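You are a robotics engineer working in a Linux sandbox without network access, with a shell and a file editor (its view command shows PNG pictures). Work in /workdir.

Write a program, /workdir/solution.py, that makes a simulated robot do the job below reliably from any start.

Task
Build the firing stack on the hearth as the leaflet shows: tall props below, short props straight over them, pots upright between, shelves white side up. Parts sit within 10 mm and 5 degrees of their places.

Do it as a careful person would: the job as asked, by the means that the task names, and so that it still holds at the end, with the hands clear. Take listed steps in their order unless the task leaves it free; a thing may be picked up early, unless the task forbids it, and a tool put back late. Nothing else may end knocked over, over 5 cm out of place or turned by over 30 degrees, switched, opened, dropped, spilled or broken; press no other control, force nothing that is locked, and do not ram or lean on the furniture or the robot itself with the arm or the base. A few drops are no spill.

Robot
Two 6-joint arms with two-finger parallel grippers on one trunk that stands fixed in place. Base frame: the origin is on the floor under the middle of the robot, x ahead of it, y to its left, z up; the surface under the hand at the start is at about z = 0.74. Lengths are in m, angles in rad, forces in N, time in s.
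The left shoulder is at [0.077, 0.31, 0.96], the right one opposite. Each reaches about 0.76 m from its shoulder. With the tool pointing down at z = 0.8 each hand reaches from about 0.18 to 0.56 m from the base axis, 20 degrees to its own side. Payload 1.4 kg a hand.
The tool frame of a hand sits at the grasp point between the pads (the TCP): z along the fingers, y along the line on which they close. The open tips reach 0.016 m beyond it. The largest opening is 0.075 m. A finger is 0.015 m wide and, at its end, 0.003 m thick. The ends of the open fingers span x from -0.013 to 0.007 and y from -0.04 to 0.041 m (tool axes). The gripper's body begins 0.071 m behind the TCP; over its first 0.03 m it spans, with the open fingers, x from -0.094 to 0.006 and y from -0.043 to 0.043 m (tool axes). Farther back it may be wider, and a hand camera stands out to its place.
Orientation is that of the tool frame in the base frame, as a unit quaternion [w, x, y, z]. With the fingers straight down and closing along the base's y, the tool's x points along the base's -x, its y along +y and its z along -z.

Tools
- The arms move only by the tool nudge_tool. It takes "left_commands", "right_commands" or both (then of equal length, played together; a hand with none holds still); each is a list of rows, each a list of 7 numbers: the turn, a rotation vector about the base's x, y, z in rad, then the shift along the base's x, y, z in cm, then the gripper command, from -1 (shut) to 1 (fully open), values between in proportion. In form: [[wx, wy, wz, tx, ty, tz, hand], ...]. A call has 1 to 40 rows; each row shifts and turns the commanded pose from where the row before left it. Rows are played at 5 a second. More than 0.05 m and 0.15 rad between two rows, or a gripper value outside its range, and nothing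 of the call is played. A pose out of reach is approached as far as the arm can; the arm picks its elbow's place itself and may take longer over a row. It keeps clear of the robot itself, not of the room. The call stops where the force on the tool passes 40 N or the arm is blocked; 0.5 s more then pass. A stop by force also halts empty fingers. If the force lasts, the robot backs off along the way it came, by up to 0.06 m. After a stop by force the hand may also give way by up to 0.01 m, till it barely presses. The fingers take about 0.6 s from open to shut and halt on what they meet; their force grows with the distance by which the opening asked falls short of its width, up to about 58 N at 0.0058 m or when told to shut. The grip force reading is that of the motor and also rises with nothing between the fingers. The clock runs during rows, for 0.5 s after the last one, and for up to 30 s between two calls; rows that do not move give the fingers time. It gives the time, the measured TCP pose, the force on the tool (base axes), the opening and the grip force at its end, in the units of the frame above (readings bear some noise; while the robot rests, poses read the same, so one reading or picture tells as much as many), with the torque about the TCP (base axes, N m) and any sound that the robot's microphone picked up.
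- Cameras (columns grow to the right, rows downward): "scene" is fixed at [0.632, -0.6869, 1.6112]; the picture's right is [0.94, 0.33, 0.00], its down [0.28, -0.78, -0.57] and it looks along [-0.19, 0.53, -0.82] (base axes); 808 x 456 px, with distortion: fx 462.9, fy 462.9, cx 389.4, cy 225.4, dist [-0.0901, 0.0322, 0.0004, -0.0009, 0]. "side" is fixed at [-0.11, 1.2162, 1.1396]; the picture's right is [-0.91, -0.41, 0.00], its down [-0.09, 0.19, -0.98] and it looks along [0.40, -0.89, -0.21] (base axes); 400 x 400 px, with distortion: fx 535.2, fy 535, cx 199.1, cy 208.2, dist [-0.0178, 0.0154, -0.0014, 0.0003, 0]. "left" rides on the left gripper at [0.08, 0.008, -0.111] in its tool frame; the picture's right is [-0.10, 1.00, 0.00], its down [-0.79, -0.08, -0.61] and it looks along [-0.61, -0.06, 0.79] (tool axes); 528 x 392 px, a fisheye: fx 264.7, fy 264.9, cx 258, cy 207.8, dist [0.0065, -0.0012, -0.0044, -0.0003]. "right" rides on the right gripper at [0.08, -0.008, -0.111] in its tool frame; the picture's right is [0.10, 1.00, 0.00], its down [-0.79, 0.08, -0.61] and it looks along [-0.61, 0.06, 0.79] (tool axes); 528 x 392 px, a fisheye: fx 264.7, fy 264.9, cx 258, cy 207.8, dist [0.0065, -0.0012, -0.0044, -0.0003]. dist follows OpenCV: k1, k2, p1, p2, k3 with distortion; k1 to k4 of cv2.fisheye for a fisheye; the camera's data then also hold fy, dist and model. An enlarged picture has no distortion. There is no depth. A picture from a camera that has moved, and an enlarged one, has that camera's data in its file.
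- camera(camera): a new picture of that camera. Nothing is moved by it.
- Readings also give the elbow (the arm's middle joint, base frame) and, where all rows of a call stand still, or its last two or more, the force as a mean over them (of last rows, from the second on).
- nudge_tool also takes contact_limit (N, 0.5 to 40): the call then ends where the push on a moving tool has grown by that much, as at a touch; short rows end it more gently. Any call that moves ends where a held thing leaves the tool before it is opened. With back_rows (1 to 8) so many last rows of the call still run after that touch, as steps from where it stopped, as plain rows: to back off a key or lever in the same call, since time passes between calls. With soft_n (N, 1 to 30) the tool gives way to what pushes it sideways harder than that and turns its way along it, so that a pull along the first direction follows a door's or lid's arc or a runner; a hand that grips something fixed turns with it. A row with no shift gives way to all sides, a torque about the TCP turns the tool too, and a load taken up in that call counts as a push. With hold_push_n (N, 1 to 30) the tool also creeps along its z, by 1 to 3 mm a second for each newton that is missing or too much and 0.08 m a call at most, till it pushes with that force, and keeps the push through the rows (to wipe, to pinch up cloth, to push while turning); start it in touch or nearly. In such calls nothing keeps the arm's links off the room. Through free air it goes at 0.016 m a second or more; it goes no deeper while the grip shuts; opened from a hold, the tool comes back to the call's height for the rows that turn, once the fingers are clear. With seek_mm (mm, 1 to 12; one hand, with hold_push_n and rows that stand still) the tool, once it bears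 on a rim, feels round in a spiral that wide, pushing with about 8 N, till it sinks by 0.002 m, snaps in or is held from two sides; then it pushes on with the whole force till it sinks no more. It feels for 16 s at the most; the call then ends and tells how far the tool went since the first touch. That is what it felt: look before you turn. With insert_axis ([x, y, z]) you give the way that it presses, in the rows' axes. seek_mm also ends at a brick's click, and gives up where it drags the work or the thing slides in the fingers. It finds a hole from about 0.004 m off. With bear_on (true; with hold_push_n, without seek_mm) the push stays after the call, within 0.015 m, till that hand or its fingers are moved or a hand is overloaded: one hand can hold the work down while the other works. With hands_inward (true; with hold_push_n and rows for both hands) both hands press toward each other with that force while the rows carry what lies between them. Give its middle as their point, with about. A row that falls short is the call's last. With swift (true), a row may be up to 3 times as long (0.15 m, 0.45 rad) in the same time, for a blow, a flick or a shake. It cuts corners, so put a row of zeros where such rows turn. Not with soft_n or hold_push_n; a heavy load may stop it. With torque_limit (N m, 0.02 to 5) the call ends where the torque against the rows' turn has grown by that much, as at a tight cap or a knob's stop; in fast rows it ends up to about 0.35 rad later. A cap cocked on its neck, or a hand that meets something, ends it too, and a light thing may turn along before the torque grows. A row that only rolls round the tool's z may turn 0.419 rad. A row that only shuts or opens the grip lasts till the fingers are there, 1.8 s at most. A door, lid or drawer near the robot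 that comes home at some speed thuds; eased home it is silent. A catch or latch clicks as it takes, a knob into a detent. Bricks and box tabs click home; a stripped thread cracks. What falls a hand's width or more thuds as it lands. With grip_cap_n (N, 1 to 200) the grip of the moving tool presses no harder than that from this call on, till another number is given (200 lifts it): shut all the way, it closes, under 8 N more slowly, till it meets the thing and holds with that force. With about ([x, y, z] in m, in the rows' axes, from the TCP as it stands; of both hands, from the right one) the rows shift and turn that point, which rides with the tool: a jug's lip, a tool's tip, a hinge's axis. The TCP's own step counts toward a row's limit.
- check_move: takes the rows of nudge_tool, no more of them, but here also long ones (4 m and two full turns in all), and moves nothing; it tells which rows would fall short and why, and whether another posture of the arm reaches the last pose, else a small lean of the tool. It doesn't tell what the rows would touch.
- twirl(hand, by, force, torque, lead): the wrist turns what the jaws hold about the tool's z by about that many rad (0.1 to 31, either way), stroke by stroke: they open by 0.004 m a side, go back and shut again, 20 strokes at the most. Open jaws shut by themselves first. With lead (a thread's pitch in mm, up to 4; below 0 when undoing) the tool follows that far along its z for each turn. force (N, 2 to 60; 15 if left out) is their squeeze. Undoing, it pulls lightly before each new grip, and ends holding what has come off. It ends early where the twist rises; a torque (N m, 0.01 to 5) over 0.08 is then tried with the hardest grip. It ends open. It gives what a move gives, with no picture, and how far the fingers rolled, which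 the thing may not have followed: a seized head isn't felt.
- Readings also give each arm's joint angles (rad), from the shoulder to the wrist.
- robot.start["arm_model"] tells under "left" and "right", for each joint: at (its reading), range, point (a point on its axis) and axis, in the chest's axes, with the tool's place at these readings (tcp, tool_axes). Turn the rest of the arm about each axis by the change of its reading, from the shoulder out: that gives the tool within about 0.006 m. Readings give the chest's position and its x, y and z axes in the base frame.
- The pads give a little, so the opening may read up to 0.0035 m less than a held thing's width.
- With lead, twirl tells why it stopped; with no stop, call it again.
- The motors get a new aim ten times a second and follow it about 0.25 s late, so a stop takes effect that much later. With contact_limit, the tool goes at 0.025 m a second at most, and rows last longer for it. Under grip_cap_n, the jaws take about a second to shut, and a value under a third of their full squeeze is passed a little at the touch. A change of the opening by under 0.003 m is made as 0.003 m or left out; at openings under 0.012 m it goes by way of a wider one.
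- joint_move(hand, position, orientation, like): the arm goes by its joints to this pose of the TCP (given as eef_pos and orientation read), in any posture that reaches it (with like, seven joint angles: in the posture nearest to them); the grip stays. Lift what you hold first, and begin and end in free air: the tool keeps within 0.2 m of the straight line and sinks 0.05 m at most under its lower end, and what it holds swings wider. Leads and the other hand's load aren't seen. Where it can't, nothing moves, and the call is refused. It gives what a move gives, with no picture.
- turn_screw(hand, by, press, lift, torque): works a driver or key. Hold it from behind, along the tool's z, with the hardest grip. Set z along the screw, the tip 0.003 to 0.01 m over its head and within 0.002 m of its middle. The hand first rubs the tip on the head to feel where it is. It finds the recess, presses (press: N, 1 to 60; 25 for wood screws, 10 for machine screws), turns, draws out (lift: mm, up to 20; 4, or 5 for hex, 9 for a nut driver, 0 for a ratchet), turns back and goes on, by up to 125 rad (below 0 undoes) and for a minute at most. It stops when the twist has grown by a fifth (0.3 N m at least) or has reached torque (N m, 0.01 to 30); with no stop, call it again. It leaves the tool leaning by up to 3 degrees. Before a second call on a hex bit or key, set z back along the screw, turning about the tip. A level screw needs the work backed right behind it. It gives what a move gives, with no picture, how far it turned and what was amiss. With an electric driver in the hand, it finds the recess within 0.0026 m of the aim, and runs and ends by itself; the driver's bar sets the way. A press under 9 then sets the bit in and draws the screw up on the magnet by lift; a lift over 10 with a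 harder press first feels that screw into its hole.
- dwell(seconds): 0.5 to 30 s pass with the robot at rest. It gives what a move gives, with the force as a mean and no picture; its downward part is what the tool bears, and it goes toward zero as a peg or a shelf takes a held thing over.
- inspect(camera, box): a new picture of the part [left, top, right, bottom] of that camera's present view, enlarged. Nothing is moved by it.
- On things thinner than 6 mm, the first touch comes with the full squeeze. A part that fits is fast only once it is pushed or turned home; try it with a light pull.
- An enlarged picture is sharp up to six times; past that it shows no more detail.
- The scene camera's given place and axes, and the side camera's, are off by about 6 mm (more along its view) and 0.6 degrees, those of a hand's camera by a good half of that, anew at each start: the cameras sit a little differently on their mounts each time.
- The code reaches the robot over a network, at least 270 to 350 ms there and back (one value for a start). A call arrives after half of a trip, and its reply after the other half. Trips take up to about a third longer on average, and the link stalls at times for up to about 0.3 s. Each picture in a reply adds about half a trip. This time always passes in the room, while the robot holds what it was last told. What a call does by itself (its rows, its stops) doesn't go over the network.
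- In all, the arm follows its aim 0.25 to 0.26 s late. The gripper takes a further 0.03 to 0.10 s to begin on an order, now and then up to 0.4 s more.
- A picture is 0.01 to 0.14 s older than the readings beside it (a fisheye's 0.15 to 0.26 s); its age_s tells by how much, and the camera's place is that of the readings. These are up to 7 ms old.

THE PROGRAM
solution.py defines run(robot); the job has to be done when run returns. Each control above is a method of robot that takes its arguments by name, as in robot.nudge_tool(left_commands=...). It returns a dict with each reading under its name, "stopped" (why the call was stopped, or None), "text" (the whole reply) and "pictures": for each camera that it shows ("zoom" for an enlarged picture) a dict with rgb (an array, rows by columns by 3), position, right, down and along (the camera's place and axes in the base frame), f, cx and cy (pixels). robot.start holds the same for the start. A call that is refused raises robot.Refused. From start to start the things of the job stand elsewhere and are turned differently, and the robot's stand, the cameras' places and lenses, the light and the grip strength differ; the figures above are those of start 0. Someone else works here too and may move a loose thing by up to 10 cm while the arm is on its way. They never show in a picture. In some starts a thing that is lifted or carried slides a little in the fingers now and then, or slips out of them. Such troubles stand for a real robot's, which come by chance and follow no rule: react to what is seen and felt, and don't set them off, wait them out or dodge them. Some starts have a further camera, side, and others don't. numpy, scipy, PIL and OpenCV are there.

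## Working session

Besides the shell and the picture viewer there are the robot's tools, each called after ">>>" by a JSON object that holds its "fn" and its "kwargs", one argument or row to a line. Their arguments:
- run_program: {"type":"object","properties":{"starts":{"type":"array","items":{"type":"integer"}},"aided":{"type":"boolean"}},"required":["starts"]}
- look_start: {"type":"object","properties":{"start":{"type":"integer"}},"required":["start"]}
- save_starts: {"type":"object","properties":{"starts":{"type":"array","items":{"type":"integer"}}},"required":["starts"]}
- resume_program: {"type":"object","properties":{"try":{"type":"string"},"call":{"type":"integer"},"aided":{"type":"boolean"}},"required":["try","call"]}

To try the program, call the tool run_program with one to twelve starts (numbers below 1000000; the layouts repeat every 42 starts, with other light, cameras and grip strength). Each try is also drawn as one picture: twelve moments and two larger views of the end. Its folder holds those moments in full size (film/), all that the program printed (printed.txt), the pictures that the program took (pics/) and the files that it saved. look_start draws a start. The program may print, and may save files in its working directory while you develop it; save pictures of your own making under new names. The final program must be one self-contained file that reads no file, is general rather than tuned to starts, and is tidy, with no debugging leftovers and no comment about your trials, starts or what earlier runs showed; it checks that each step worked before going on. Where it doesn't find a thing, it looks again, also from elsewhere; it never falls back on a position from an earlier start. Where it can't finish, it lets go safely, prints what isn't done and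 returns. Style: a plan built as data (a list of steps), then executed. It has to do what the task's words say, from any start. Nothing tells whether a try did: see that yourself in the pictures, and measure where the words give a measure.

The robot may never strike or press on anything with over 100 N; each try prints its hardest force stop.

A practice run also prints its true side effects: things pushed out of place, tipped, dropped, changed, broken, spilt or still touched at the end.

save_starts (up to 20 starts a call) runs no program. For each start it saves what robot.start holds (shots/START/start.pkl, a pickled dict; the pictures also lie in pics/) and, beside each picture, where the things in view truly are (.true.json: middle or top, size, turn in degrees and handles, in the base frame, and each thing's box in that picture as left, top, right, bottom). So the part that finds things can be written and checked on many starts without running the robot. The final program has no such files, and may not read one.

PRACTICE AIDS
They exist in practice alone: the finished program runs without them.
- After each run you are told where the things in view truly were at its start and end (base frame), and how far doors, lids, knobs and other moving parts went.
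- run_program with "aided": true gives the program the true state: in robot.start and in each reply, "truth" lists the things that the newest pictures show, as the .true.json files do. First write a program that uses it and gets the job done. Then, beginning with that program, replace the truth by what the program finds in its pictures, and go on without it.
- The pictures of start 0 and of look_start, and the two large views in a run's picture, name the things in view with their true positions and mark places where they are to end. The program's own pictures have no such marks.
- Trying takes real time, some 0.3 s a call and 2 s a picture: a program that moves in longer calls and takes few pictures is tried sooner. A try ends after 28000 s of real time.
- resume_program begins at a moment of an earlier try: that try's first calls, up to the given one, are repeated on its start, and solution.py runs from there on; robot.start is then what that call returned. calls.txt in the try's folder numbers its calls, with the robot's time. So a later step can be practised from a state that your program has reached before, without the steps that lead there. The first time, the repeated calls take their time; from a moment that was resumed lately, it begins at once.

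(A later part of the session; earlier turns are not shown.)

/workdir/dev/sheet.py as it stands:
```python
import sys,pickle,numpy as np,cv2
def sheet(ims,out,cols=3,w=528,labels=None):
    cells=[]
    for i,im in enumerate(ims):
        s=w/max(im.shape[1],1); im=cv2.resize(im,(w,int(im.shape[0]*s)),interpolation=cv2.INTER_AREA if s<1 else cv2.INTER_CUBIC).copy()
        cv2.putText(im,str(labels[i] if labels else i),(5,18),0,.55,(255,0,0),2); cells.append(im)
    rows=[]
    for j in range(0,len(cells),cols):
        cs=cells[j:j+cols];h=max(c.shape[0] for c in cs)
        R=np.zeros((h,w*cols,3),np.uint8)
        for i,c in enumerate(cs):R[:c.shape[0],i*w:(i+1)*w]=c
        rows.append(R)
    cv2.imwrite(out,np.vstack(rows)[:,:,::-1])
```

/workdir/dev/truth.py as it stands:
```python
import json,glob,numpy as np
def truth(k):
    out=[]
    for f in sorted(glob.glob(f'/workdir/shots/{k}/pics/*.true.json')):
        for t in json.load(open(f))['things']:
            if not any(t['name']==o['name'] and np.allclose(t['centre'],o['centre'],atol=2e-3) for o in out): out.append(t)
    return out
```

```bash
cd /workdir; cat src/h_job.py; cat dev/dbg.py; cat dev/lib.py
```

```text
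# ------------------------------------------------------------------------------------------ the job

@dataclass(frozen=True)
class Place:
    """A place in the stack: the kind that goes there, its bearing on the circle, and the height of its foot."""
    kind: str
    bearing: float | None   # degrees from the ring at the back; None for the middle
    level: float            # above the hearth's top

    def pose(self, hearth):
        spot = polar(0 if self.bearing is None else CIRCLE, (self.bearing or 0) * DEG, HEARTH_HEIGHT + self.level)
        return hearth.pose @ frame(spot)


def firing_stack():
    """The leaflet's places in its order; within a layer, those at the back come first."""
    places, level = [], 0.0
    for prop, ware in (("tall prop", "beaker"), ("short prop", "bowl")):
        places += [Place(prop, bearing, level) for bearing in (0, 120, 240)]
        places += [Place(ware, bearing, level) for bearing in (60, 300, 180)]
        level += SHAPES[prop].height
        places.append(Place("shelf", None, level))
        level += SHAPES["shelf"].height
    return places + [Place("cone pack", 90, level), Place("vase", 270, level)]


STACK = firing_stack()
DETOUR = 3.0                            # the cost of setting a part down on the way
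SQUEEZE = {"shelf": 45, "tall prop": 25, "short prop": 25, "cone pack": 15, "beaker": 12, "bowl": 12, "vase": 12}


class Job:
    def __init__(self, robot):
        self.arms = [Arm(robot, hand) for hand in HANDS]
        self.bench = Bench()
        self.placed = {}

    # ---- getting about

    def obstacles(self, arm, **options):
        return Obstacles(self.bench, arm, **options)

    def surroundings(self, **options):
        return [self.obstacles(arm, **options) for arm in self.arms]

    def travel(self, arm, goal):
        """Bring the tool to a pose, or as near above it as is clear; the other arm makes way first."""
        for other in self.arms:
            if other is not arm:
                self.park(other)
        if not arm.follow(*self.obstacles(arm).route(goal, arm.width if arm.held else max(arm.width, arm.opening))):
            raise Trouble(f"the {arm.hand} arm was stopped: {arm.stopped}")

    def park(self, arm):
        rest = resting(arm.hand)
        if np.abs(arm.joints - rest).max() > 0.1:
            if not arm.follow(*self.obstacles(arm).route(arm.tool_at(rest), max(arm.width, arm.opening))):
                raise Trouble(f"the {arm.hand} arm was stopped: {arm.stopped}")

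    # ---- looking

    def look(self, arm):
        view = arm.view()
        return view, self.bench.register(view, arm)

    def go_and_look(self, arm, point, heading=0.0, pitch=12 * DEG, distance=0.33):
        """Take a picture of a point from about that side, slant and distance."""
        bearing = np.arctan2(*(point - shoulder_of(arm.hand))[1::-1])
        choices = np.array(list(itertools.product(np.arange(-1.2, 1.21, 0.2), np.arange(0, 0.8, 0.12), (0.25, 0.29, 0.33, 0.38))))
        axes = tool_axes(bearing + choices[:, 0], choices[:, 1])
        poses = frame(point - axes @ arm.mount[:3, 3] - choices[:, 2:] * (axes @ unit(np.array([-0.25, 0, 1]))), axes)
        joints = arm.joints_for(poses)
        cost = np.square((choices - (heading, pitch, distance)) / (0.5, 0.3, 0.07)).sum(1)
        cost[(room(joints) < 0.06) | (self.obstacles(arm).gap(joints, FULL_OPENING, TABLE + 0.09) < 0.035)] = np.inf
        if np.isinf(cost.min()):
            raise Trouble("no place to look from")
        arm.opening = FULL_OPENING
        self.travel(arm, poses[cost.argmin()])
        return arm.view()

    def survey(self):
        """Find the hearth, the leaflet and all the parts, and let both arms learn where they are."""
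        bench, views = self.bench, []
        for x, arm in itertools.product((0.46, 0.55, 0.38), self.arms):
            if not bench.hearth:
                view = self.go_and_look(arm, np.array([x, 0.03 * side_of(arm.hand), TABLE]), 0.4 * side_of(arm.hand), distance=0.38)
                bench.find_hearth(view, arm)
                if bench.hearth:
                    bench.register(view, arm)
        if not bench.hearth:
            raise Trouble("the hearth was not found")
        for arm in self.arms:
            side = side_of(arm.hand)
            for x, y, heading in ((-0.02, 0.02, 0), (0.1, 0.1, 0.6), (-0.1, 0.2, -0.3), (0.12, 0.33, 0), (-0.05, 0.44, 0)):
                view = self.go_and_look(arm, bench.hearth.position + (x, side * y, 0), side * heading)
                arm.measure_fingers(view)
                if bench.register(view, arm):
                    views.insert(0, view)
                    if not bench.of_kind("leaflet"):
                        bench.find_leaflet(view)
                    bench.discover(views, bench.lacking())
        bench.adjust(views)
        for view in views:
            bench.discover([view] + [other for other in views if other is not view], bench.lacking())

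    # ---- choosing

    def loose(self, kind):
        return [part for part in self.bench.of_kind(kind) if part not in self.placed.values()]

    def choose(self, place):
        """The transfer to make next for this place: straight there, or first to a better spot on the bench."""
        parts = self.loose(place.kind)
        if not parts:
            raise Trouble(f"no {place.kind} was found")
        places = [place] + [other for other in STACK if other.kind == place.kind and other.level == place.level
                            and other != place and other not in self.placed]
        takes = [Handlings(self.surroundings(but=[part]), place.kind, part.pose, True) for part in parts]
        leaves = [Handlings(self.surroundings(), place.kind, p.pose(self.bench.hearth), False) for p in places]
        direct = np.array([[(take.least + leave.least).min() for leave in leaves] for take in takes])
        costs = np.minimum(direct, [[take.least.min() + leave.least.min() + DETOUR for leave in leaves] for take in takes])
        costs[:, 1:] = np.minimum(costs[:, 1:], 20)
        first = min(itertools.permutations(range(len(parts))), key=lambda order: costs[order[:len(places)], range(min(len(parts), len(places)))].sum())[0]
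        part, take = parts[first], takes[first]
        if costs[first, 0] < direct[first, 0]:
            around = self.surroundings(but=[part])
            cost, transfer = stopover(self.bench, self.arms, part, take, leaves[0], around, list(around))
            if cost + 1 < direct[first, 0]:
                return transfer, False
        if np.isinf(direct[first, 0]):
            raise Trouble(f"no way to grasp the {place.kind}")
        return Transfer.best(self.arms, part, take, leaves[0]), True

    def hemmed_in(self):
        """A transfer that brings forward a part which the growing stack would put out of reach, if there is one."""
        open_places = [place for place in STACK if place not in self.placed]
        for kind in list(dict.fromkeys(place.kind for place in open_places))[1:]:
            turn_ = max(i for i, place in enumerate(STACK) if place.kind == kind)
            top = TABLE + HEARTH_HEIGHT + max(p.level + SHAPES[p.kind].height for p in STACK[:turn_])
            gone = [part for other in STOCK if all(p.kind != other for p in STACK[turn_:]) for part in self.loose(other)]
            for part in self.loose(kind):
                later = self.surroundings(but=gone + [part], stack_top=top)
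                then = Handlings(later, kind, part.pose, True).least.min()
                if then > DETOUR and kind != "shelf":
                    now = self.surroundings(but=[part])
                    take = Handlings(now, kind, part.pose, True)
                    if take.least.min() + 1.5 < then:
                        leave = Handlings(later[:0] + self.surroundings(), kind, STACK[turn_].pose(self.bench.hearth), False)
                        transfer = stopover(self.bench, self.arms, part, take, leave, now, later)[1]
                        if transfer:
                            return transfer
        return None

    # ---- taking and setting down

    def confirm(self, arm, part):
        """Look at a loose part; if it is no longer where the map has it, find it again."""
        view, support = self.look(arm)
        if not borne_out(support, [part], 0.45):
            self.bench.things.remove(part)
            self.bench.discover([view], [part.kind], near=part.position)
            raise Trouble(f"the {part.kind} is not where it was")

    def take(self, transfer):
        arm, part, grasp = transfer.arm, transfer.part, transfer.grasp
        hold = upright((0, 0, 0), transfer.turn) @ grasp.pose
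        arm.opening = transfer.opening
        self.travel(arm, part.pose @ hold)
        self.confirm(arm, part)
        above = shifted(part.pose @ hold, max(arm.tool[2, 3] - (part.pose @ hold)[2, 3] - 0.01, 0) * UP)
        arm.settle(above, 1.5 * MM, 0.02)
        arm.glide(shifted(part.pose @ hold, 3 * MM * UP), contact_limit=12)
        self.confirm(arm, part)
        arm.settle(part.pose @ hold, 1.5 * MM, 1 * MM)
        arm.in_hand = inverse(grasp.pose)
        arm.shut(part, SQUEEZE[part.kind])
        in_hand = inverse(arm.tool) @ part.pose @ upright((0, 0, 0), transfer.turn)
        in_hand[1, 3] = inverse(grasp.pose)[1, 3]
        if abs(arm.width - grasp.width + 1.5 * MM) > 4 * MM:
            arm.open(transfer.opening)
            raise Trouble(f"the fingers closed to {arm.width / MM:.0f} mm on the {part.kind}")
        arm.in_hand = in_hand
        self.bench.things.remove(part)
        self.check_load(arm)

    def check_load(self, arm):
        """Look at the part in the hand and at what lies below it."""
        part, tool = arm.held, arm.tool
        lever = np.cross(tool[:3, :3].T, (tool @ arm.in_hand)[:3, 3] - tool[:3, 3]).T
        slack = np.block([[tool[:3, :3], lever], [np.zeros((3, 3)), tool[:3, :3]]])
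        part.cov = slack @ spread(1.5 * MM, 0.5 * MM, 1.5 * MM, 0.7 * DEG, 2 * DEG, 0.7 * DEG) @ slack.T
        view, support = self.look(arm)
        if False and borne_out(support, [part], 0.4):
            arm.in_hand = arm.mount @ inverse(view.pose) @ part.pose
        return support

    def put(self, transfer):
        arm, part, end = transfer.arm, transfer.part, transfer.end

        def tool_for(height):
            return shifted(end, height * UP) @ inverse(arm.in_hand)

        def foot_height():
            return (arm.tool @ arm.in_hand)[2, 3] - end[2, 3]

        self.travel(arm, tool_for(0))
        self.check_load(arm)
        arm.settle(tool_for(foot_height() - 0.01), 1.5 * MM, 0.02)
        arm.glide(tool_for(10 * MM), contact_limit=12)
        self.check_load(arm)
        arm.settle(tool_for(7 * MM), 1.0 * MM, 2.5 * MM)
        arm.glide(tool_for(-1 * MM), stride=0.005)
        for _ in range(3):
            if foot_height() < 0.5 * MM:
                break
            arm.glide(shifted(arm.tool, -2.5 * MM * UP), stride=0.005)
        part.pose = upright([*(arm.tool @ arm.in_hand)[:2, 3], end[2, 3]], yaw_of(end))
        part.cov = standing(part.kind, 2 * MM, 3 * DEG)
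        arm.open(transfer.grasp.width + 10 * MM)
        self.bench.things.append(part)
        arm.glide(shifted(arm.tool, np.clip(0.93 - end[2, 3], 0.04, 0.06) * UP))
        self.confirm(arm, part)

    # ---- the steps

    def make_room(self):
        for _ in range(4):
            transfer = self.hemmed_in()
            if not transfer:
                return
            self.take(transfer)
            self.put(transfer)

    def recover(self):
        for arm in self.arms:
            if arm.lost:
                part, arm.lost = arm.lost, None
                arm.open(FULL_OPENING)
                for heading in (0, 0.8, -0.8):
                    view = self.go_and_look(arm, np.r_[part.position[:2], TABLE], heading, distance=0.25)
                    self.bench.register(view, arm)
                    self.bench.discover([view], [part.kind], near=part.position)

    def fill(self, place):
        for _ in range(3):
            transfer, direct = self.choose(place)
            self.take(transfer)
            self.put(transfer)
            if direct:
                self.placed[place] = transfer.part
                return
        raise Trouble(f"the {place.kind} could not be brought to its place")

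    def clear(self):
        for arm in self.arms:
            self.park(arm)


def build_plan():
    plan = [(Job.survey,)]
    for _, layer in itertools.groupby(STACK, key=lambda place: place.kind):
        plan += [(Job.make_room,)] + [(Job.fill, place) for place in layer]
    return plan + [(Job.clear,)]


def run(robot):
    job = Job(robot)
    for action, *details in build_plan():
        for _ in range(3):
            try:
                job.recover()
                action(job, *details)
                break
            except Trouble as trouble:
                print(trouble)
                if any(arm.held for arm in job.arms):
                    return
        else:
            return


# ======================================================================== development logging
import pickle, time, traceback
np.set_printoptions(precision=1, suppress=True, linewidth=200)
_LOG = []; _run = run; _JOB = []; _T = [0.0, None]
_KIND={'tall kiln prop':'tall prop','short kiln prop':'short prop','raw blue beaker':'beaker','raw pink bowl':'bowl','kiln shelf':'shelf','raw green vase':'vase','cone pack':'cone pack'}
_U = np.r_[[1e3] * 3, [1 / DEG] * 3]
class _Spy:
    def __init__(s, r): s.r = r; s.start = r.start; s.Refused = r.Refused; s.n = 0; s.pics = 0
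    def __getattr__(s, name):
        f = getattr(s.r, name)
        def g(**k):
            r = f(**k); s.n += 1; _T[0] = r.get('time', 0)
            if name in ('camera', 'inspect'): _T[1] = r.get('truth'); s.pics += 1
            _LOG.append((name, k, r))
            if name == 'nudge_tool' and _JOB:
                h = 'left' if 'left_commands' in k else 'right'; a = _JOB[0].arms[h == 'right']; R = np.array(k[h + '_commands']); j = joints_from(r, h)
                T = a.tool_at(j)
                print(f"   #{s.n} t{_T[0]:.0f} {h[0]} n{len(R)} cmd", R[:, 3:6].sum(0) * 10, 'did', difference(T, a.tool)[:3] * 1e3, 'at', T[:3, 3] * 1e3, 'F', np.array(r[h + '_contact_force']), f"w{r[h+'_width']*1e3:.1f} g{r[h+'_finger_force']}", r['stopped'] or '', *[l for l in r['text'].split('\n') if 'ound' in l or 'hud' in l])
            return r
        return g
def _wrap(cls, name, after=None, before=None):
    f = getattr(cls, name)
    def g(*a, **k):
        if before: before(*a, **k)
        r = f(*a, **k)
        if after: after(r, *a, **k)
        return r
    setattr(cls, name, g)
def _true(t):
    c = [o for o in (_T[1] or []) if _KIND.get(o['name']) == t.kind]
    if not c: return ''
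    H = _JOB[0].bench.hearth.position; G = np.array([round(H[0] / .05 + .2) * .05 - .01, round(H[1] / .05) * .05, TABLE]); m = t.middle - H + G
    o = min(c, key=lambda o: norm(np.array(o['centre']) - m)); return f"err{(m - o['centre']) * 1e3} tilt {tilt_of(t.pose) / DEG:.1f}/{o['tilt']}" + (f" yaw {yaw_of(t.pose)/DEG:.0f}/{o['yaw']}" if t.kind == 'cone pack' else '')
_S = {}
def _reg0(b, v, a): _S['p'] = v.pose
def _reg(s, b, v, a):
    _S['s'] = s; _S['v'] = v
    _LOG.append(('view', dict(pose=v.pose, things=[(t.kind, t.pose) for t in b.things], held=a.held and (a.held.kind, a.held.pose), hand=a.hand, mount=a.mount, width=a.width), None))
    low = [(t.kind, c) for (_, t), c in s.items() if c[0] > 20 and c[1] < .5 * c[0]]
    print(f"   look{len([1 for e in _LOG if e[0] == 'view']) - 1} {a.hand[0]}", tally(s, b.things), 'corr', difference(v.pose @ inverse(a.mount), _S['p'] @ inverse(a.mount)) * _U, 'LOW' if low else '', *low)
_wrap(Bench, 'register', _reg, _reg0)
_wrap(Job, '__init__', lambda r, j, *a: _JOB.append(j))
_wrap(Bench, 'discover', lambda r, *a, **k: r and print('   found', [(t.kind, (t.position[:2] * 1e3).round().tolist(), _true(t)) for t in r]))
_wrap(Job, 'survey', lambda r, j: print('SURVEY lacking', j.bench.lacking(), 'hearth', j.bench.hearth.position * 1e3, f'{yaw_of(j.bench.hearth.pose) / DEG:.1f}', 'leaflet', [((t.position - j.bench.hearth.position) * 1e3, round(yaw_of(t.pose) / DEG)) for t in j.bench.of_kind('leaflet')], 'mounts', *[np.array(a.mounts)[:, :3] * 1e3 for a in j.arms]))
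_wrap(Job, 'confirm', lambda r, j, a, p: print('   confirm', p.kind, tally(_S['s'], [p]), 'rel', (p.position - j.bench.hearth.position) * 1e3, _true(p)))
_wrap(Job, 'check_load', lambda r, j, a: print('   load', tally(_S['s'], [a.held]), 'slid', difference(a.held.pose, _S['v'].pose @ inverse(a.mount) @ _S['ih']) * _U, _true(a.held), 'prior', _true(Thing(a.held.kind, a.tool @ _S['ih']))) if a.held else None, lambda j, a: _S.update(ih=a.in_hand))
def _zoom(r, j, a):
    if not a.held: return
    v = _S['v']; px = v.project(carry(a.tool @ a.in_hand, [polar(a.held.shape.radius, t, z) for t in np.arange(0, 6.3, .5) for z in (0, a.held.shape.height)]))
    px = px[v.shows(px)]; b = np.clip(np.r_[px.min(0) - 25, px.max(0) + 25], 0, np.r_[v.size, v.size] - 1)
    a.robot.inspect(camera=a.hand, box=b.astype(int).tolist())
    _LOG.append(('zoom', dict(in_hand=a.in_hand), None))
_wrap(Job, 'check_load', _zoom)
_wrap(Job, 'take', None, lambda j, t: print(f"TAKE {t.part.kind} {t.arm.hand} pitch {180 - tilt_of(t.grasp.pose) / DEG:.0f} at", t.part.position * 1e3, f'cpu {time.process_time():.0f}'))
_wrap(Job, 'put', lambda r, j, t: print(f"DONE {t.part.kind} off", difference(t.part.pose, t.end) * _U), lambda j, t: print('PUT', t.end[:3, 3] * 1e3))
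def run(robot):
    spy = _Spy(robot)
    try: _run(spy)
    except Exception: traceback.print_exc(file=__import__('sys').stdout)
    for e in _LOG:
        if e[2]: e[2].pop('text', None)
    pickle.dump((robot.start, _LOG), open('log.pkl', 'wb'))
    print(' ' * 3000); print('END calls', spy.n, 'pics', spy.pics, 'placed', len(_JOB[0].placed), f'cpu {time.process_time():.0f}')
import sys,os,glob,pickle,json,time
sys.path.insert(0,'/workdir/dev')
from truth import truth
from sheet import sheet
for _f in sorted(glob.glob('/workdir/src/*.py'),key=lambda f:os.path.basename(f).replace('_',' ')):
    exec(compile(open(_f).read(),_f,'exec'),globals())
np.set_printoptions(precision=4,suppress=True,linewidth=170)
KIND={'tall kiln prop':'tall prop','short kiln prop':'short prop','raw blue beaker':'beaker','raw pink bowl':'bowl','kiln shelf':'shelf','raw green vase':'vase','cone pack':'cone pack'}
def true_things(T,s=0.0004):
    return [Thing(KIND[t['name']],upright([*t['centre'][:2],t['foot_top_z'][0]],t['yaw']*DEG),spread(s,s,1e-5,1e-5,1e-5,0.01)) for t in T]
def add_hand(view,hand,opening=0.075):
    sgn=1 if hand=='left' else -1
    R=np.array([[-0.0975*sgn,0.9952,0],[0,0,0],[-0.609,-0.06*sgn,0.7908]]);R[1]=np.cross(R[2],R[0])
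    M=frame([0.08,0.008*sgn,-0.111],Rotation.from_matrix(R.T).as_matrix())
    t=Thing('hand',view.pose@inverse(M),shape=hand_shape(opening));view.riders.append(t);return t
def overlay(view,things,wanted=None,scale=2,reach=2):
    im=cv2.resize(np.clip(view.image,0,255).astype(np.uint8),None,fx=scale,fy=scale,interpolation=cv2.INTER_CUBIC)
    o=Outline(view,things,wanted if wanted is not None else things)
    if len(o.points):
        m=o.search(view,reach)
        for p,e in zip(o.pixels,m):
            cv2.circle(im,tuple(np.round(((p+.5)*scale-.5)*16).astype(int)),14,(0,255,0) if abs(e)<1.3 else (255,0,0),-1,cv2.LINE_AA,4)
    return im
def start(k): return pickle.load(open(f'/workdir/shots/{k}/start.pkl','rb'))

class Replay:
    def __init__(s,k): s.start=start(k);s.next=None
    def camera(s,camera): return s.next

def load(run):
    p=glob.glob(f'/workdir/runs/{run}*/log.pkl')[0]
    return pickle.load(open(p,'rb'))
def looks(L):
    out=[];last=None
    for n,k,r in L:
        if n in('camera','inspect'): last=r
        if n=='view': out.append((last,k))
    return out
def rebuild(last,k):
    v=View(list(last['pictures'].values())[0]);v.pose=k['pose']
    things=[Thing(a,b) for a,b in k['things']]
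    v.riders=[Thing('hand',v.pose@inverse(k['mount']),shape=hand_shape(k['width']))]
    if k['held']: v.riders.append(Thing(*k['held']))
    return v,things
def save(name,im): cv2.imwrite('/workdir/pics/'+name,im[...,::-1])
def zooms(L):
    """(plain picture, view record, zoom picture, in_hand prior, truth)"""
    out=[];cam=None
    for n,k,r in L:
        if n=='camera': cam=r
        if n=='view': rec=k
        if n=='inspect': z=r
        if n=='zoom': out.append((cam,rec,z,k['in_hand']))
    return out
def zoom_view(cam,rec,z):
    v,things=rebuild(cam,rec);w=View(z['pictures']['zoom']);w.pose=v.pose@inverse(v.given)@w.given;w.riders=v.riders
    return v,w,things
```

View /workdir/start0/pics/000_scene.png

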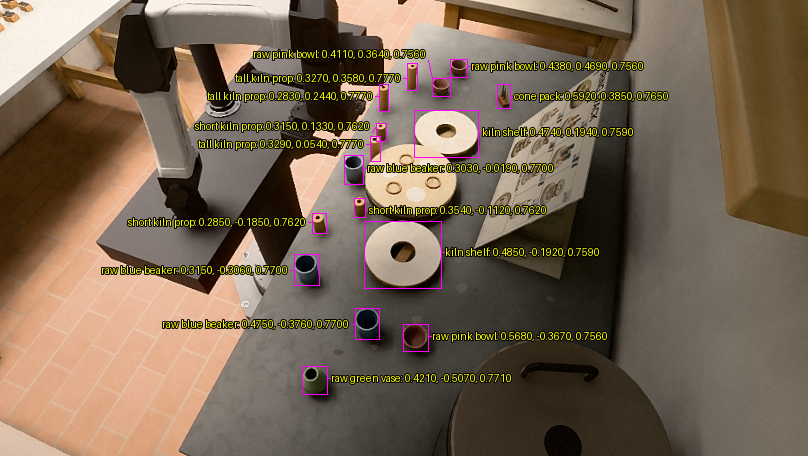

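```bash
cd /workdir; ls runs/013_start0 runs/013_start0/film; grep -v '^ *$' runs/013_start0/printed.txt | cut -c1-210 | sed -n 30,100p; cat dev/t24.py dev/loads.py
```

```text
runs/013_start0:
calls.txt
film
film.png
log.pkl
pics
printed.txt
solution.py

runs/013_start0/film:
00_0s.png
01_34s.png
02_78s.png
03_100s.png
04_129s.png
05_164s.png
06_239s.png
07_300s.png
08_372s.png
09_460s.png
10_638s.png
11_744s.png
SURVEY lacking [] hearth [446.9   9.5 740. ] 0.0 leaflet [(array([203.9,  92.8,  -0. ]), -3)] mounts [[-0.5  0.3 -2.1]
 [-0.5  0.1 -2. ]
 [-0.3  0.1 -2.1]
 [-0.4  0.1 -2.2]
 [-0.4  0.  -2.2]] [[-4.5  1.8  9.6]
 [-4.7  1.8  9.8]
 [-4.8  1.8  9.7]
 [-4.8  1.9  9.5]
 [-4.7  1.8  9.3]]
TAKE tall prop right pitch 30 at [289.7 253.3 740. ] cpu 24
   #25 t78 r n30 cmd [-68.6 678.2 -69.6] did [-60.3 649.3 -83.1] at [289.4 245.8 864.8] F [ 0.  -0.7  0.2] w38.0 g0.0 
   look11 r [505 412] corr [ 1.3 -1.6 -0.4 -0.2 -0.  -0.1] 
   confirm tall prop [104  98] rel [-157.6  243.9   -0. ] err[-0.6 -0.1  0.5] tilt 0.0/0
   #27 t80 r n2 cmd [-2.5  4.  -7.9] did [-2.5  4.  -8.2] at [288.2 248.4 856.2] F [ 1.2  4.4 -0.6] w38.0 g0.0 
   #28 t83 r n7 cmd [ -1.1   2.6 -63.4] did [ -1.5  -0.7 -63.7] at [286.7 247.7 792.4] F [-0.2 -1.8 -0.1] w38.0 g0.1 
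   look12 r [463 341] corr [-0.2 -0.1 -0.4 -0.1 -0.   0.1] LOW ('tall prop', (42, 17))
   confirm tall prop [128  97] rel [-157.2  244.2   -0. ] err[-0.2  0.2  0.5] tilt 0.0/0
   #30 t85 r n2 cmd [ 1.3  1.5 -1.6] did [ 0.6  1.8 -1.7] at [287.1 249.4 790.4] F [-0.3 -2.1  0.2] w38.0 g0.1 
   #31 t87 r n4 cmd [0. 0. 0.] did [ 0.1 -0.6 -0.7] at [287.2 248.8 789.6] F [0.3 1.7 0.8] w24.0 g21.8 
   look13 r [300 217] corr [-0.1  0.4  0.9  0.1  0.   0.1] 
   load [110  58] slid [-0.7 -1.5  0.4 -0.8  0.4  0. ] err[-0.3 -0.3  0.8] tilt 0.8/0 prior err[0.2 0.8 0.2] tilt 0.1/0
PUT [500.9   9.5 780. ]
   #34 t95 r n26 cmd [ 219.  -253.    91.1] did [ 205.1 -241.7   91.5] at [492.3   7.6 881.9] F [0.3 1.6 0.1] w24.0 g22.1 
   look14 r [723 631] corr [ 0.1  1.6 -0.6  0.  -0.1 -0. ] 
   load [105  63] slid [-1.4 -0.9  0.5 -0.5  0.7  0. ] err[0.6 0.4 0.6] tilt 1.9/1 prior err[1.4 0.7 0.3] tilt 1.0/1
   #37 t97 r n2 cmd [ 3.6 -2.2 -7.9] did [ 3.8 -2.1 -5.3] at [496.    6.9 876.2] F [-0.3 -0.6  0.8] w24.0 g22.2 
   #38 t99 r n4 cmd [  0.6  -0.  -36.5] did [  2.3  -1.1 -32. ] at [498.3   5.8 844.2] F [-0.9  0.4 -0.7] w24.0 g21.4 
   look15 r [794 716] corr [ 0.2  0.   0.5  0.1 -0.1 -0.1] 
   load [97 53] slid [-2.5 -2.  -0.6 -2.4  2.6  0.1] err[1.1 0.3 0. ] tilt 2.8/1 prior err[2.  0.8 0.6] tilt 0.6/1
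   #41 t102 r n2 cmd [-1.5  0.4 -6.5] did [-1.7 -0.1 -7.6] at [496.8   5.7 837. ] F [-0.6 -0.7 -0.4] w24.0 g22.0 
   #42 t104 r n4 cmd [-0.1  0.6 -8.5] did [ 0.8  1.  -5.2] at [497.5   6.7 831.8] F [0.3 0.2 0.2] w24.0 g21.7 
   #43 t105 r n2 cmd [-0.   0.1 -2.5] did [ 0.1  0.  -2.2] at [497.6   6.7 829.6] F [ 0.  -0.1  1.2] w24.0 g21.7 
   #44 t106 r n2 cmd [0. 0. 0.] did [1.  0.1 0.3] at [498.6   6.8 829.9] F [-1.1 -0.1  0.4] w34.8 g0.1 
   #45 t108 r n6 cmd [ 0.1 -1.2 60.1] did [-1.1 -0.6 51.7] at [497.5   6.2 881.6] F [-0.2 -0.1 -0.1] w34.8 g0.0 
   look16 r [775 662] corr [ 0.3 -0.5  0.   0.   0.  -0. ] 
   confirm tall prop [97 74] rel [54.2 -0.9 40. ] err[0.2 0.1 0.5] tilt 0.0/0
DONE tall prop off [ 0.2 -0.9 -0.   0.   0.   0. ]
TAKE tall prop left pitch 20 at [335.7  63.7 740. ] cpu 25
   #47 t115 r n27 cmd [-252.8 -531.2  116.1] did [-243.4 -508.2  130.9] at [ 254.4 -502.3 1012.5] F [ 0.3 -0.3 -0.1] w34.8 g0.1 
   #48 t120 l n21 cmd [  93.  -458.1 -155.5] did [  97.5 -472.1 -151.3] at [334.   65.2 857.5] F [-0.2 -0.3  0.5] w38.0 g0.0 
   look17 l [1173 1024] corr [-0.3  2.8  0.4  0.1  0.   0.2] 
   confirm tall prop [100  90] rel [-111.3   54.1   -0. ] err[-0.3  0.1  0.5] tilt 0.0/0
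   #50 t122 l n2 cmd [-1.4 -1.6 -7.9] did [-2.7  0.2 -8.1] at [330.9  68.  849.7] F [ 0.5  0.5 -0.1] w38.0 g0.2 
   #51 t124 l n2 cmd [ 0.8 -1.8 -1.5] did [-0.8 -0.8 -3. ] at [330.2  67.2 846.7] F [-2.5  2.2 -0.1] w38.0 g0.0 
   #52 t125 l n2 cmd [ 1.5 -1.2  0.8] did [ 1.5 -1.8  0.4] at [331.7  65.4 847.2] F [-0.3 -0.2 -0.8] w38.0 g0.0 
   #53 t128 l n5 cmd [ -0.1   0.1 -40.2] did [  4.2  -2.3 -38.2] at [335.9  63.1 808.9] F [ 0.3 -0.7  1.8] w38.0 g0.0 
   look18 l [1098  907] corr [-1.6 -1.   0.4  0.1  0.1 -0.4] 
   confirm tall prop [119  90] rel [-111.6   54.4   -0. ] err[-0.6  0.4  0.5] tilt 0.0/0
   #55 t129 l n2 cmd [-2.3  3.  -4.1] did [-3.7  3.6 -6. ] at [330.8  65.8 803.2] F [0.7 0.5 0.2] w38.0 g0.0 
   #56 t132 l n4 cmd [0. 0. 0.] did [-0.6  0.5 -0.5] at [330.2  66.3 802.7] F [ 0.5 -0.2  1. ] w24.4 g22.0 
   look19 l [918 763] corr [ 0.4 -0.6  0.5 -0.1 -0.   0.1] LOW ('tall prop', (103, 48))
   load [103  48] slid [ 1.6 -0.3 -1.  -0.4 -0.9  0.1] err[ 0.7 -0.7 -1.1] tilt 1.1/1 prior err[-0.4 -0.5 -0.1] tilt 0.1/1
PUT [419.9  56.3 780. ]
   #59 t136 l n12 cmd [84.7 -6.9 99.8] did [83.5 -5.2 97.1] at [414.   60.6 900.2] F [-0.9  0.9 -0.8] w24.0 g22.5 
   look20 l [1125  964] corr [-0.1  0.1  0.3  0.1 -0.  -0. ] 
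   load [103  68] slid [ 1.9 -0.5 -1.1 -1.  -2.1  0. ] err[ 0.6 -0.3 -0.8] tilt 2.2/1 prior err[ 0.  -0.3  0.2] tilt 0.4/1
   #62 t138 l n2 cmd [ 0.7 -1.4 -8. ] did [ 1.  -3.1 -6.1] at [415.   57.7 894.3] F [-0.7 -0.1 -0.5] w24.0 g21.8 
   #63 t141 l n5 cmd [ -0.3   1.2 -41.6] did [ -0.4   1.  -41. ] at [414.5  58.7 853.2] F [ 0.3 -0.3 -0.3] w24.0 g22.3 
   look21 l [1244 1045] corr [-0.1  0.4 -0.1  0.1  0.   0.1] LOW ('tall prop', (98, 44))
   load [98 44] slid [ 0.8  0.2  0.   0.1 -0.5  0. ] err[-0.1 -0.1 -0.1] tilt 0.4/1 prior err[-0.5 -0.2 -0.1] tilt 0.1/1
   #66 t144 l n2 cmd [ 0.3 -0.1 -2.7] did [-0.5  0.4 -3. ] at [414.   59.5 850.1] F [0.3 0.2 0.3] w24.0 g22.2 
   #67 t145 l n2 cmd [ 0.8 -0.4 -0.4] did [-0.3  0.3 -1.7] at [413.6  59.8 848.5] F [-1.1  0.4 -0.1] w24.0 g21.8 
   #68 t146 l n2 cmd [ 1.1 -0.6  0.9] did [ 2.1 -1.   1. ] at [415.7  58.8 849.4] F [ 0.2 -0.7 -1.1] w24.0 g21.8 
   #69 t148 l n4 cmd [-0.8  0.2 -7.7] did [-0.  -0.2 -4. ] at [415.7  58.6 845.5] F [ 0.3 -0.2  0.9] w24.0 g21.5 
   #70 t149 l n2 cmd [-0.  -0.  -2.5] did [-0.7  0.1 -2.4] at [414.9  58.8 843. ] F [ 0.5 -0.1  1.1] w24.0 g21.9 
   #71 t150 l n2 cmd [0. 0. 0.] did [ 1.5 -0.5 -1.3] at [416.4  58.2 841.8] F [0.2 0.6 0.2] w35.2 g0.0 
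   #72 t152 l n6 cmd [ 0.5  0.3 60. ] did [-2.   0.9 54.6] at [414.4  59.1 896.3] F [-0.1  0.  -0.3] w35.2 g0.0 
   look22 l [1263 1099] corr [ 0.5  0.6  0.1 -0.   0.   0.1] 
   confirm tall prop [88 79] rel [-26.5  47.1  40. ] err[-0.5  0.1  0.5] tilt 0.0/0
DONE tall prop off [ 0.6  0.3 -0.   0.   0.  -0. ]
TAKE tall prop left pitch 20 at [333.4 368.5 740. ] cpu 26
from lib import *
np.set_printoptions(precision=1)
U=np.r_[[1e3]*3,[1/DEG]*3]
rng=np.random.default_rng(0)
def shrink(pic,f=450):
    k=min(1,f/pic['f']);p=dict(pic);p['rgb']=cv2.resize(np.asarray(pic['rgb']),None,fx=k,fy=k,interpolation=cv2.INTER_AREA);k=p['rgb'].shape[0]/pic['rgb'].shape[0]
    p['f']=pic['f']*k;p['fy']=p['f'];p['cx']=(pic['cx']+.5)*k-.5;p['cy']=(pic['cy']+.5)*k-.5;return p
R=[]
for run in sys.argv[1:]:
    s,L=load(run);Z=zooms(L);T0=truth(int(run.split('start')[1]))
    H=np.load('hearths.npy')[int(run.split('start')[1])]
    for i,(cam,rec,z,ih) in enumerate(Z):
        z={'pictures':{'zoom':shrink(z['pictures']['zoom'])}}
        v,w,things=zoom_view(cam,rec,z);tool=w.riders[0].pose;part=w.riders[1];part.pose=p0=tool@ih
        G=np.array([H[1],H[2],TABLE])-things[0].position
        c=[o for o in cam['truth'] if KIND.get(o['name'])==part.kind];o=min(c,key=lambda o:norm(o['centre']-part.middle-G))
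        e0=(part.middle+G-o['centre'])*1e3;t=time.time()
        ok=track_load(w,things,part,tool);p1=part.pose;e1=(part.middle+G-o['centre'])*1e3;sh=[round(r[0],2) for r in track_load.results];t=time.time()-t
        sl=np.r_[rng.uniform(-8,8)*MM,0,rng.uniform(-15,0)*MM,0,rng.uniform(-12,12)*DEG,0];part.pose=tool@frame(sl[:3],turn(sl[3:]))@inverse(tool)@p0
        ok2=track_load(w,things,part,tool);d2=difference(inverse(tool)@part.pose,inverse(tool)@p1)*U
        tl=tilt_of(p1)/DEG-o['tilt']
        R.append((part.kind,e0,e1,tl,d2,max(sh)))
        if not ok or not ok2 or norm(e1[:2])>2.5 or abs(e1[2])>3 or abs(tl)>2.5 or norm(d2[:3])>3: print(run,i,part.kind,ok,'prior',e0,'fit',e1,'tilt %.1f/%d'%(tilt_of(p1)/DEG,o['tilt']),sh,ok2,d2,'%.1fs'%t)
    del s,L,Z
for k in STOCK:
    r=[x for x in R if x[0]==k]
    if r: print(k,len(r),'prior',np.mean([x[1] for x in r],0),np.std([x[1] for x in r],0),'fit',np.mean([x[2] for x in r],0),np.std([x[2] for x in r],0),'tilt %.1f'%np.sqrt(np.mean([x[3]**2 for x in r])),'share %.2f %.2f'%(np.mean([x[5] for x in r]),np.min([x[5] for x in r])))
import sys,re,glob
for f in sorted(glob.glob(f'/workdir/runs/{sys.argv[1]}*/printed.txt')):
    print('==',f.split('/')[-2])
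    for l in open(f):
        if l.startswith('TAKE'): cur=l.split(' at ')[0][5:];errs=[]
        elif l.startswith('   load'):
            m=re.search(r'load \[(.*?)\].*prior err\[(.*?)\] tilt (.*?)/(\d+)',l)
            if m:
                e=[float(x) for x in m[2].split()];errs.append((e,float(m[3]),int(m[4])))
                if max(map(abs,e))>3.5 or abs(float(m[3])-int(m[4]))>2.5: print('  ',cur,len(errs),m[1],errs[-1])
        elif not l.startswith((' ','PUT','DONE','SURVEY')): print('  >',cur if 'cur' in dir() else '',':',l.strip()[:150])
```

```bash
cd /workdir; for r in 013_start0 013_start4 013_start6 012_start5; do echo == $r; grep -v '^ *$' runs/$r/printed.txt | awk '/^TAKE shelf/{p=1} p&&/^TAKE|look|load|DONE/{print} /^DONE shelf/{p=0}' | cut -c1-190 | sed 's/LOW.*//' ; done | head -90
```

```text
== 013_start0
TAKE shelf right pitch 20 at [ 492.1 -183.3  754. ] cpu 32
   look48 r [756 627] corr [ 0.8 -0.7  0.8  0.1 -0.2 -0.1] 
   look49 r [457 337] corr [-0.2 -0.7  0.7  0.1 -0.1 -0.1] 
   look50 r [140 125] corr [ 0.1 -1.5 -0.7 -0.3  0.1 -0.2] 
   load [294 208] slid [ 1.1  1.  -0.   0.   0.3 -0.1] err[ 0.9  0.  -1. ] tilt 0.4/0 prior err[-0.3 -0.7 -0.5] tilt 0.2/0
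   look51 r [325 254] corr [-0.7 -0.6 -0.6 -0.1  0.2  0.1] 
   load [257 201] slid [ 0.6  1.1  0.1 -0.1  0.2 -0.1] err[ 0.   0.2 -0.1] tilt 3.0/3 prior err[-0.5 -0.8 -0. ] tilt 2.8/3
   look52 r [407 303] corr [ 0.2 -0.1 -1.1 -0.   0.  -0. ] 
   load [251 196] slid [ 0.6  0.9  0.2 -0.2  0.3 -0.1] err[ 0.1  0.2 -0.2] tilt 0.2/0 prior err[-0.6 -0.8 -0.1] tilt 0.2/0
   look53 r [478 372] corr [-0.4  0.9  0.5  0.1  0.  -0.2] 
DONE shelf off [ 0.2  1.8 -0.  -0.   0.   0. ]
TAKE shelf left pitch 20 at [480.6 203.6 754. ] cpu 40
   look90 l [900 671] corr [-0.6 -1.4  0.3  0.   0.  -0.3] 
   look91 l [604 453] corr [ 0.1  0.6  0.5  0.  -0.1  0.3] 
   look92 l [308 248] corr [-0.4  0.4 -0.1  0.1  0.1  0.1] 
   load [285 186] slid [ 0.3 -0.6  0.1 -0.1  0.4  0.1] err[ 0.2  0.1 -0.1] tilt 0.5/0 prior err[-0.   0.7 -0.2] tilt 0.1/0
   look93 l [328 250] corr [ 0.5  0.8 -0.7  0.2 -0.   0.1] 
   load [229 194] slid [ 0.4 -0.6  0.2 -0.1 -0.5  0. ] err[ 0.6 -0.1  0.1] tilt 3.1/3 prior err[0.2 0.6 0.2] tilt 3.4/3
   look94 l [306 234] corr [-0.1 -0.5 -0.4 -0.  -0.1  0. ] 
   load [237 185] slid [ 0.4 -0.7  0.1 -0.2 -0.4  0. ] err[0.2 0.2 0. ] tilt 0.3/0 prior err[-0.1  0.9  0.1] tilt 0.4/0
   look95 l [379 275] corr [ 0.  -0.2  0.1 -0.2  0.1  0.2] 
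DONE shelf off [-0.2 -1.3  0.   0.   0.  -0. ]
== 013_start4
TAKE shelf right pitch 20 at [ 478.2 -243.7  754. ] cpu 41
   look47 r [820 666] corr [-0.3 -0.5 -0.2  0.1  0.1 -0. ] 
   look48 r [618 481] corr [ 0.3 -0.3  0.8  0.1 -0.1 -0. ] 
   look49 r [299 241] corr [ 0.4 -0.3 -0.2 -0.1 -0.1 -0. ] 
   load [291 221] slid [0.1 0.6 0.1 0.1 0.3 0. ] err[ 0.2 -0.1 -0.3] tilt 0.3/0 prior err[-0.1 -0.8 -0.2] tilt 0.1/0
   look50 r [306 254] corr [ 0.5 -1.6 -1.9 -0.1  0.  -0.2] 
   load [221 170] slid [-0.4  0.3  0.4 -0.1  0.6  0.1] err[-0.1 -0.1  0.2] tilt 3.6/3 prior err[ 0.3 -0.2  0.4] tilt 3.2/3
   look51 r [367 307] corr [-0.6  0.8 -1.7  0.   0.2  0. ] 
   load [224 167] slid [-0.2  0.4  0.2 -0.   0.   0.1] err[-0.2  0.4 -0.2] tilt 0.3/1 prior err[-0.  -0.1  0.1] tilt 0.3/1
   look52 r [500 380] corr [ 0.6  0.1  2.1  0.2 -0.3  0.1] 
DONE shelf off [ 0.9  1.2 -0.   0.   0.  -0. ]
TAKE shelf left pitch 30 at [527.2 186.5 754. ] cpu 49
   look89 l [756 534] corr [-0.1 -1.2  0.6 -0.1 -0.1  0.1] 
   look90 l [470 319] corr [-0.4  0.1  0.7  0.2 -0.2  0.4] 
   look91 l [161 124] corr [ 0.1 -0.6 -0.6 -0.   0.   0.2] 
   load [306 211] slid [ 1.7 -0.5 -0.1 -0.1  0.2  0.3] err[ 0.  -0.7 -0.7] tilt 0.3/0 prior err[-2.   0.3 -0.3] tilt 0.0/0
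   look92 l [384 300] corr [ 0.7  2.1 -1.7  0.1  0.1  0.2] 
   load [268 202] slid [ 1.7 -0.9 -0.1 -0.  -0.   0.3] err[ 0.1  0.3 -0.6] tilt 3.9/4 prior err[-1.7  0.9 -0.1] tilt 3.9/4
   look93 l [365 270] corr [ 0.  -0.3 -0.9  0.  -0.  -0.2] 
   load [272 199] slid [ 1.7 -0.9 -0.  -0.1 -0.2  0.3] err[ 0.5 -0.1 -0.5] tilt 0.9/1 prior err[-1.2  0.8 -0.2] tilt 1.2/1
   look94 l [342 234] corr [-0.1  0.1  1.7 -0.3 -0.   0.2] 
DONE shelf off [ 0.7 -1.4 -0.   0.   0.  -0. ]
== 013_start6
TAKE shelf left pitch 20 at [537.6 306.  754. ] cpu 32
   look47 l [814 678] corr [-0.4  2.5 -0.1 -0.1 -0.   0.2] 
   look48 l [365 254] corr [-0.1  0.5  0.3 -0.1 -0.1 -0.1] 
   look49 l [75 60] corr [-0.6 -0.4 -0.4 -0.1  0.1 -0.1] 
   load [286 181] slid [1.8 0.3 0.5 0.1 0.3 0.3] err[-0.8 -0.3  0.2] tilt 0.5/0 prior err[-2.3 -0.5 -0.4] tilt 0.1/0
   look50 l [402 295] corr [ 1.1  0.9 -1.   0.  -0.1 -0.1] 
   load [224 183] slid [1.7 0.3 0.6 0.1 0.5 0.3] err[-0.2  0.3 -0.2] tilt 3.4/3 prior err[-1.9 -0.1 -0.5] tilt 3.0/3
   look51 l [445 323] corr [-0.4 -0.9 -0.2  0.1  0.  -0.1] 
   load [225 181] slid [1.7 0.3 0.7 0.1 0.1 0.3] err[0.4 0.3 0.4] tilt 0.7/0 prior err[-1.3  0.1 -0.2] tilt 0.6/0
   look52 l [521 389] corr [ 0.1 -0.2  0.7 -0.1 -0.   0.1] 
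DONE shelf off [ 1.8 -0.9 -0.   0.   0.  -0. ]
TAKE shelf left pitch 36 at [537.8 -98.  754. ] cpu 39
   look89 l [301 235] corr [-1.  -0.8  1.2 -0.1 -0.1  0.2] 
   look90 l [377 263] corr [-0.8  0.1  0.2 -0.1 -0.1  0.1] 
   look91 l [52 48] corr [-0.2  0.3 -0.2  0.1  0.  -0.1] 
   load [313 201] slid [ 0.4 -0.6  0.7  0.1  0.1 -0.1] err[1.  0.2 0.5] tilt 0.2/0 prior err[ 0.5  0.5 -0.2] tilt 0.0/0
   look92 l [258 213] corr [-1.  -2.6 -2.6 -0.1  0.3 -0.3] 
   load [247 181] slid [ 0.5 -0.4  0.1 -1.1 -1.   0. ] err[ 0.6  0.3 -0.6] tilt 3.1/3 prior err[-0.1  0.9 -0. ] tilt 4.1/3
   look93 l [258 189] corr [ 0.5 -0.2 -0.9  0.2  0.   0.2] 
   load [244 183] slid [ 0.4 -0.3  0.3 -0.8 -0.7 -0. ] err[ 1.3 -0.6 -1.7] tilt 0.5/0 prior err[ 0.7 -0.1 -1.7] tilt 1.1/0
   look94 l [275 206] corr [ 0.2  1.   2.2  0.2 -0.4 -0.1] 
DONE shelf off [ 3.6  0.7 -0.   0.   0.   0. ]
== 012_start5
TAKE shelf left pitch 20 at [532.5 272.7 754. ] cpu 35
   look47 l [707 564] corr [ 0.3  1.   0.5  0.1 -0.1 -0. ] 
   look48 l [467 316] corr [-1.  -0.2 -1.1 -0.1  0.1 -0.1] 
   look49 l [150  77] corr [ 0.2  0.5 -0.2 -0.1 -0.   0. ] 
   load [290 210] slid [ 0.5 -0.6  0.  -0.3  0.4  0.1] err[ 0.4  0.5 -0.2] tilt 0.4/0 prior err[-0.3  0.8 -0.2] tilt 0.1/0
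   look50 l [325 252] corr [ 1.   0.4  0.1 -0.  -0.2 -0.2] 
   load [234 186] slid [ 0.2 -0.3  0.4  0.1  0.4  0. ] err[ 0.4  0.4 -0.3] tilt 3.2/3 prior err[ 0.1  0.7 -0.7] tilt 2.8/3
   look51 l [347 269] corr [-0.6 -0.  -1.4  0.1  0.1  0. ] 
   load [234 180] slid [ 0.2 -0.3  0.4  0.   0.5  0. ] err[ 0.4 -0.1 -0.3] tilt 0.8/0 prior err[ 0.3  0.2 -0.3] tilt 0.4/0
   look52 l [549 412] corr [-0.1 -2.   1.5 -0.1 -0.2 -0.2] 
DONE shelf off [-0.7 -1.  -0.   0.   0.  -0. ]
TAKE shelf right pitch 30 at [ 548.3 -154.8  754. ] cpu 44
   look89 r [584 433] corr [ 0.4 -3.   0.3 -0.3 -0.1 -0.4] 
   look90 r [340 238] corr [-0.6  0.1  0.7 -0.  -0.1 -0.3] 
   look91 r [0 0] corr [0. 0. 0. 0. 0. 0.] 
   load [0 0] slid [0. 0. 0. 0. 0. 0.] err[ 0.4 -1.4 -1. ] tilt 0.2/0 prior err[ 0.4 -1.4 -1. ] tilt 0.2/0
   look92 r [370 285] corr [-0.4 -0.  -2.3 -0.4  0.2 -0. ] 
   load [259 198] slid [ 1.6  0.5  2.   0.1 -0.1 -0.2] err[ 0.4  0.3 -0.9] tilt 3.7/3 prior err[-1.3 -0.4 -2.4] tilt 3.7/3
   look93 r [329 249] corr [-0.9  1.3 -0.5 -0.1  0.   0.3] 
   load [259 191] slid [ 1.7  0.4  1.9  0.1 -0.2 -0.3] err[ 0.1  0.6 -1. ] tilt 0.3/0 prior err[-1.5  0.1 -2.8] tilt 0.4/0
```

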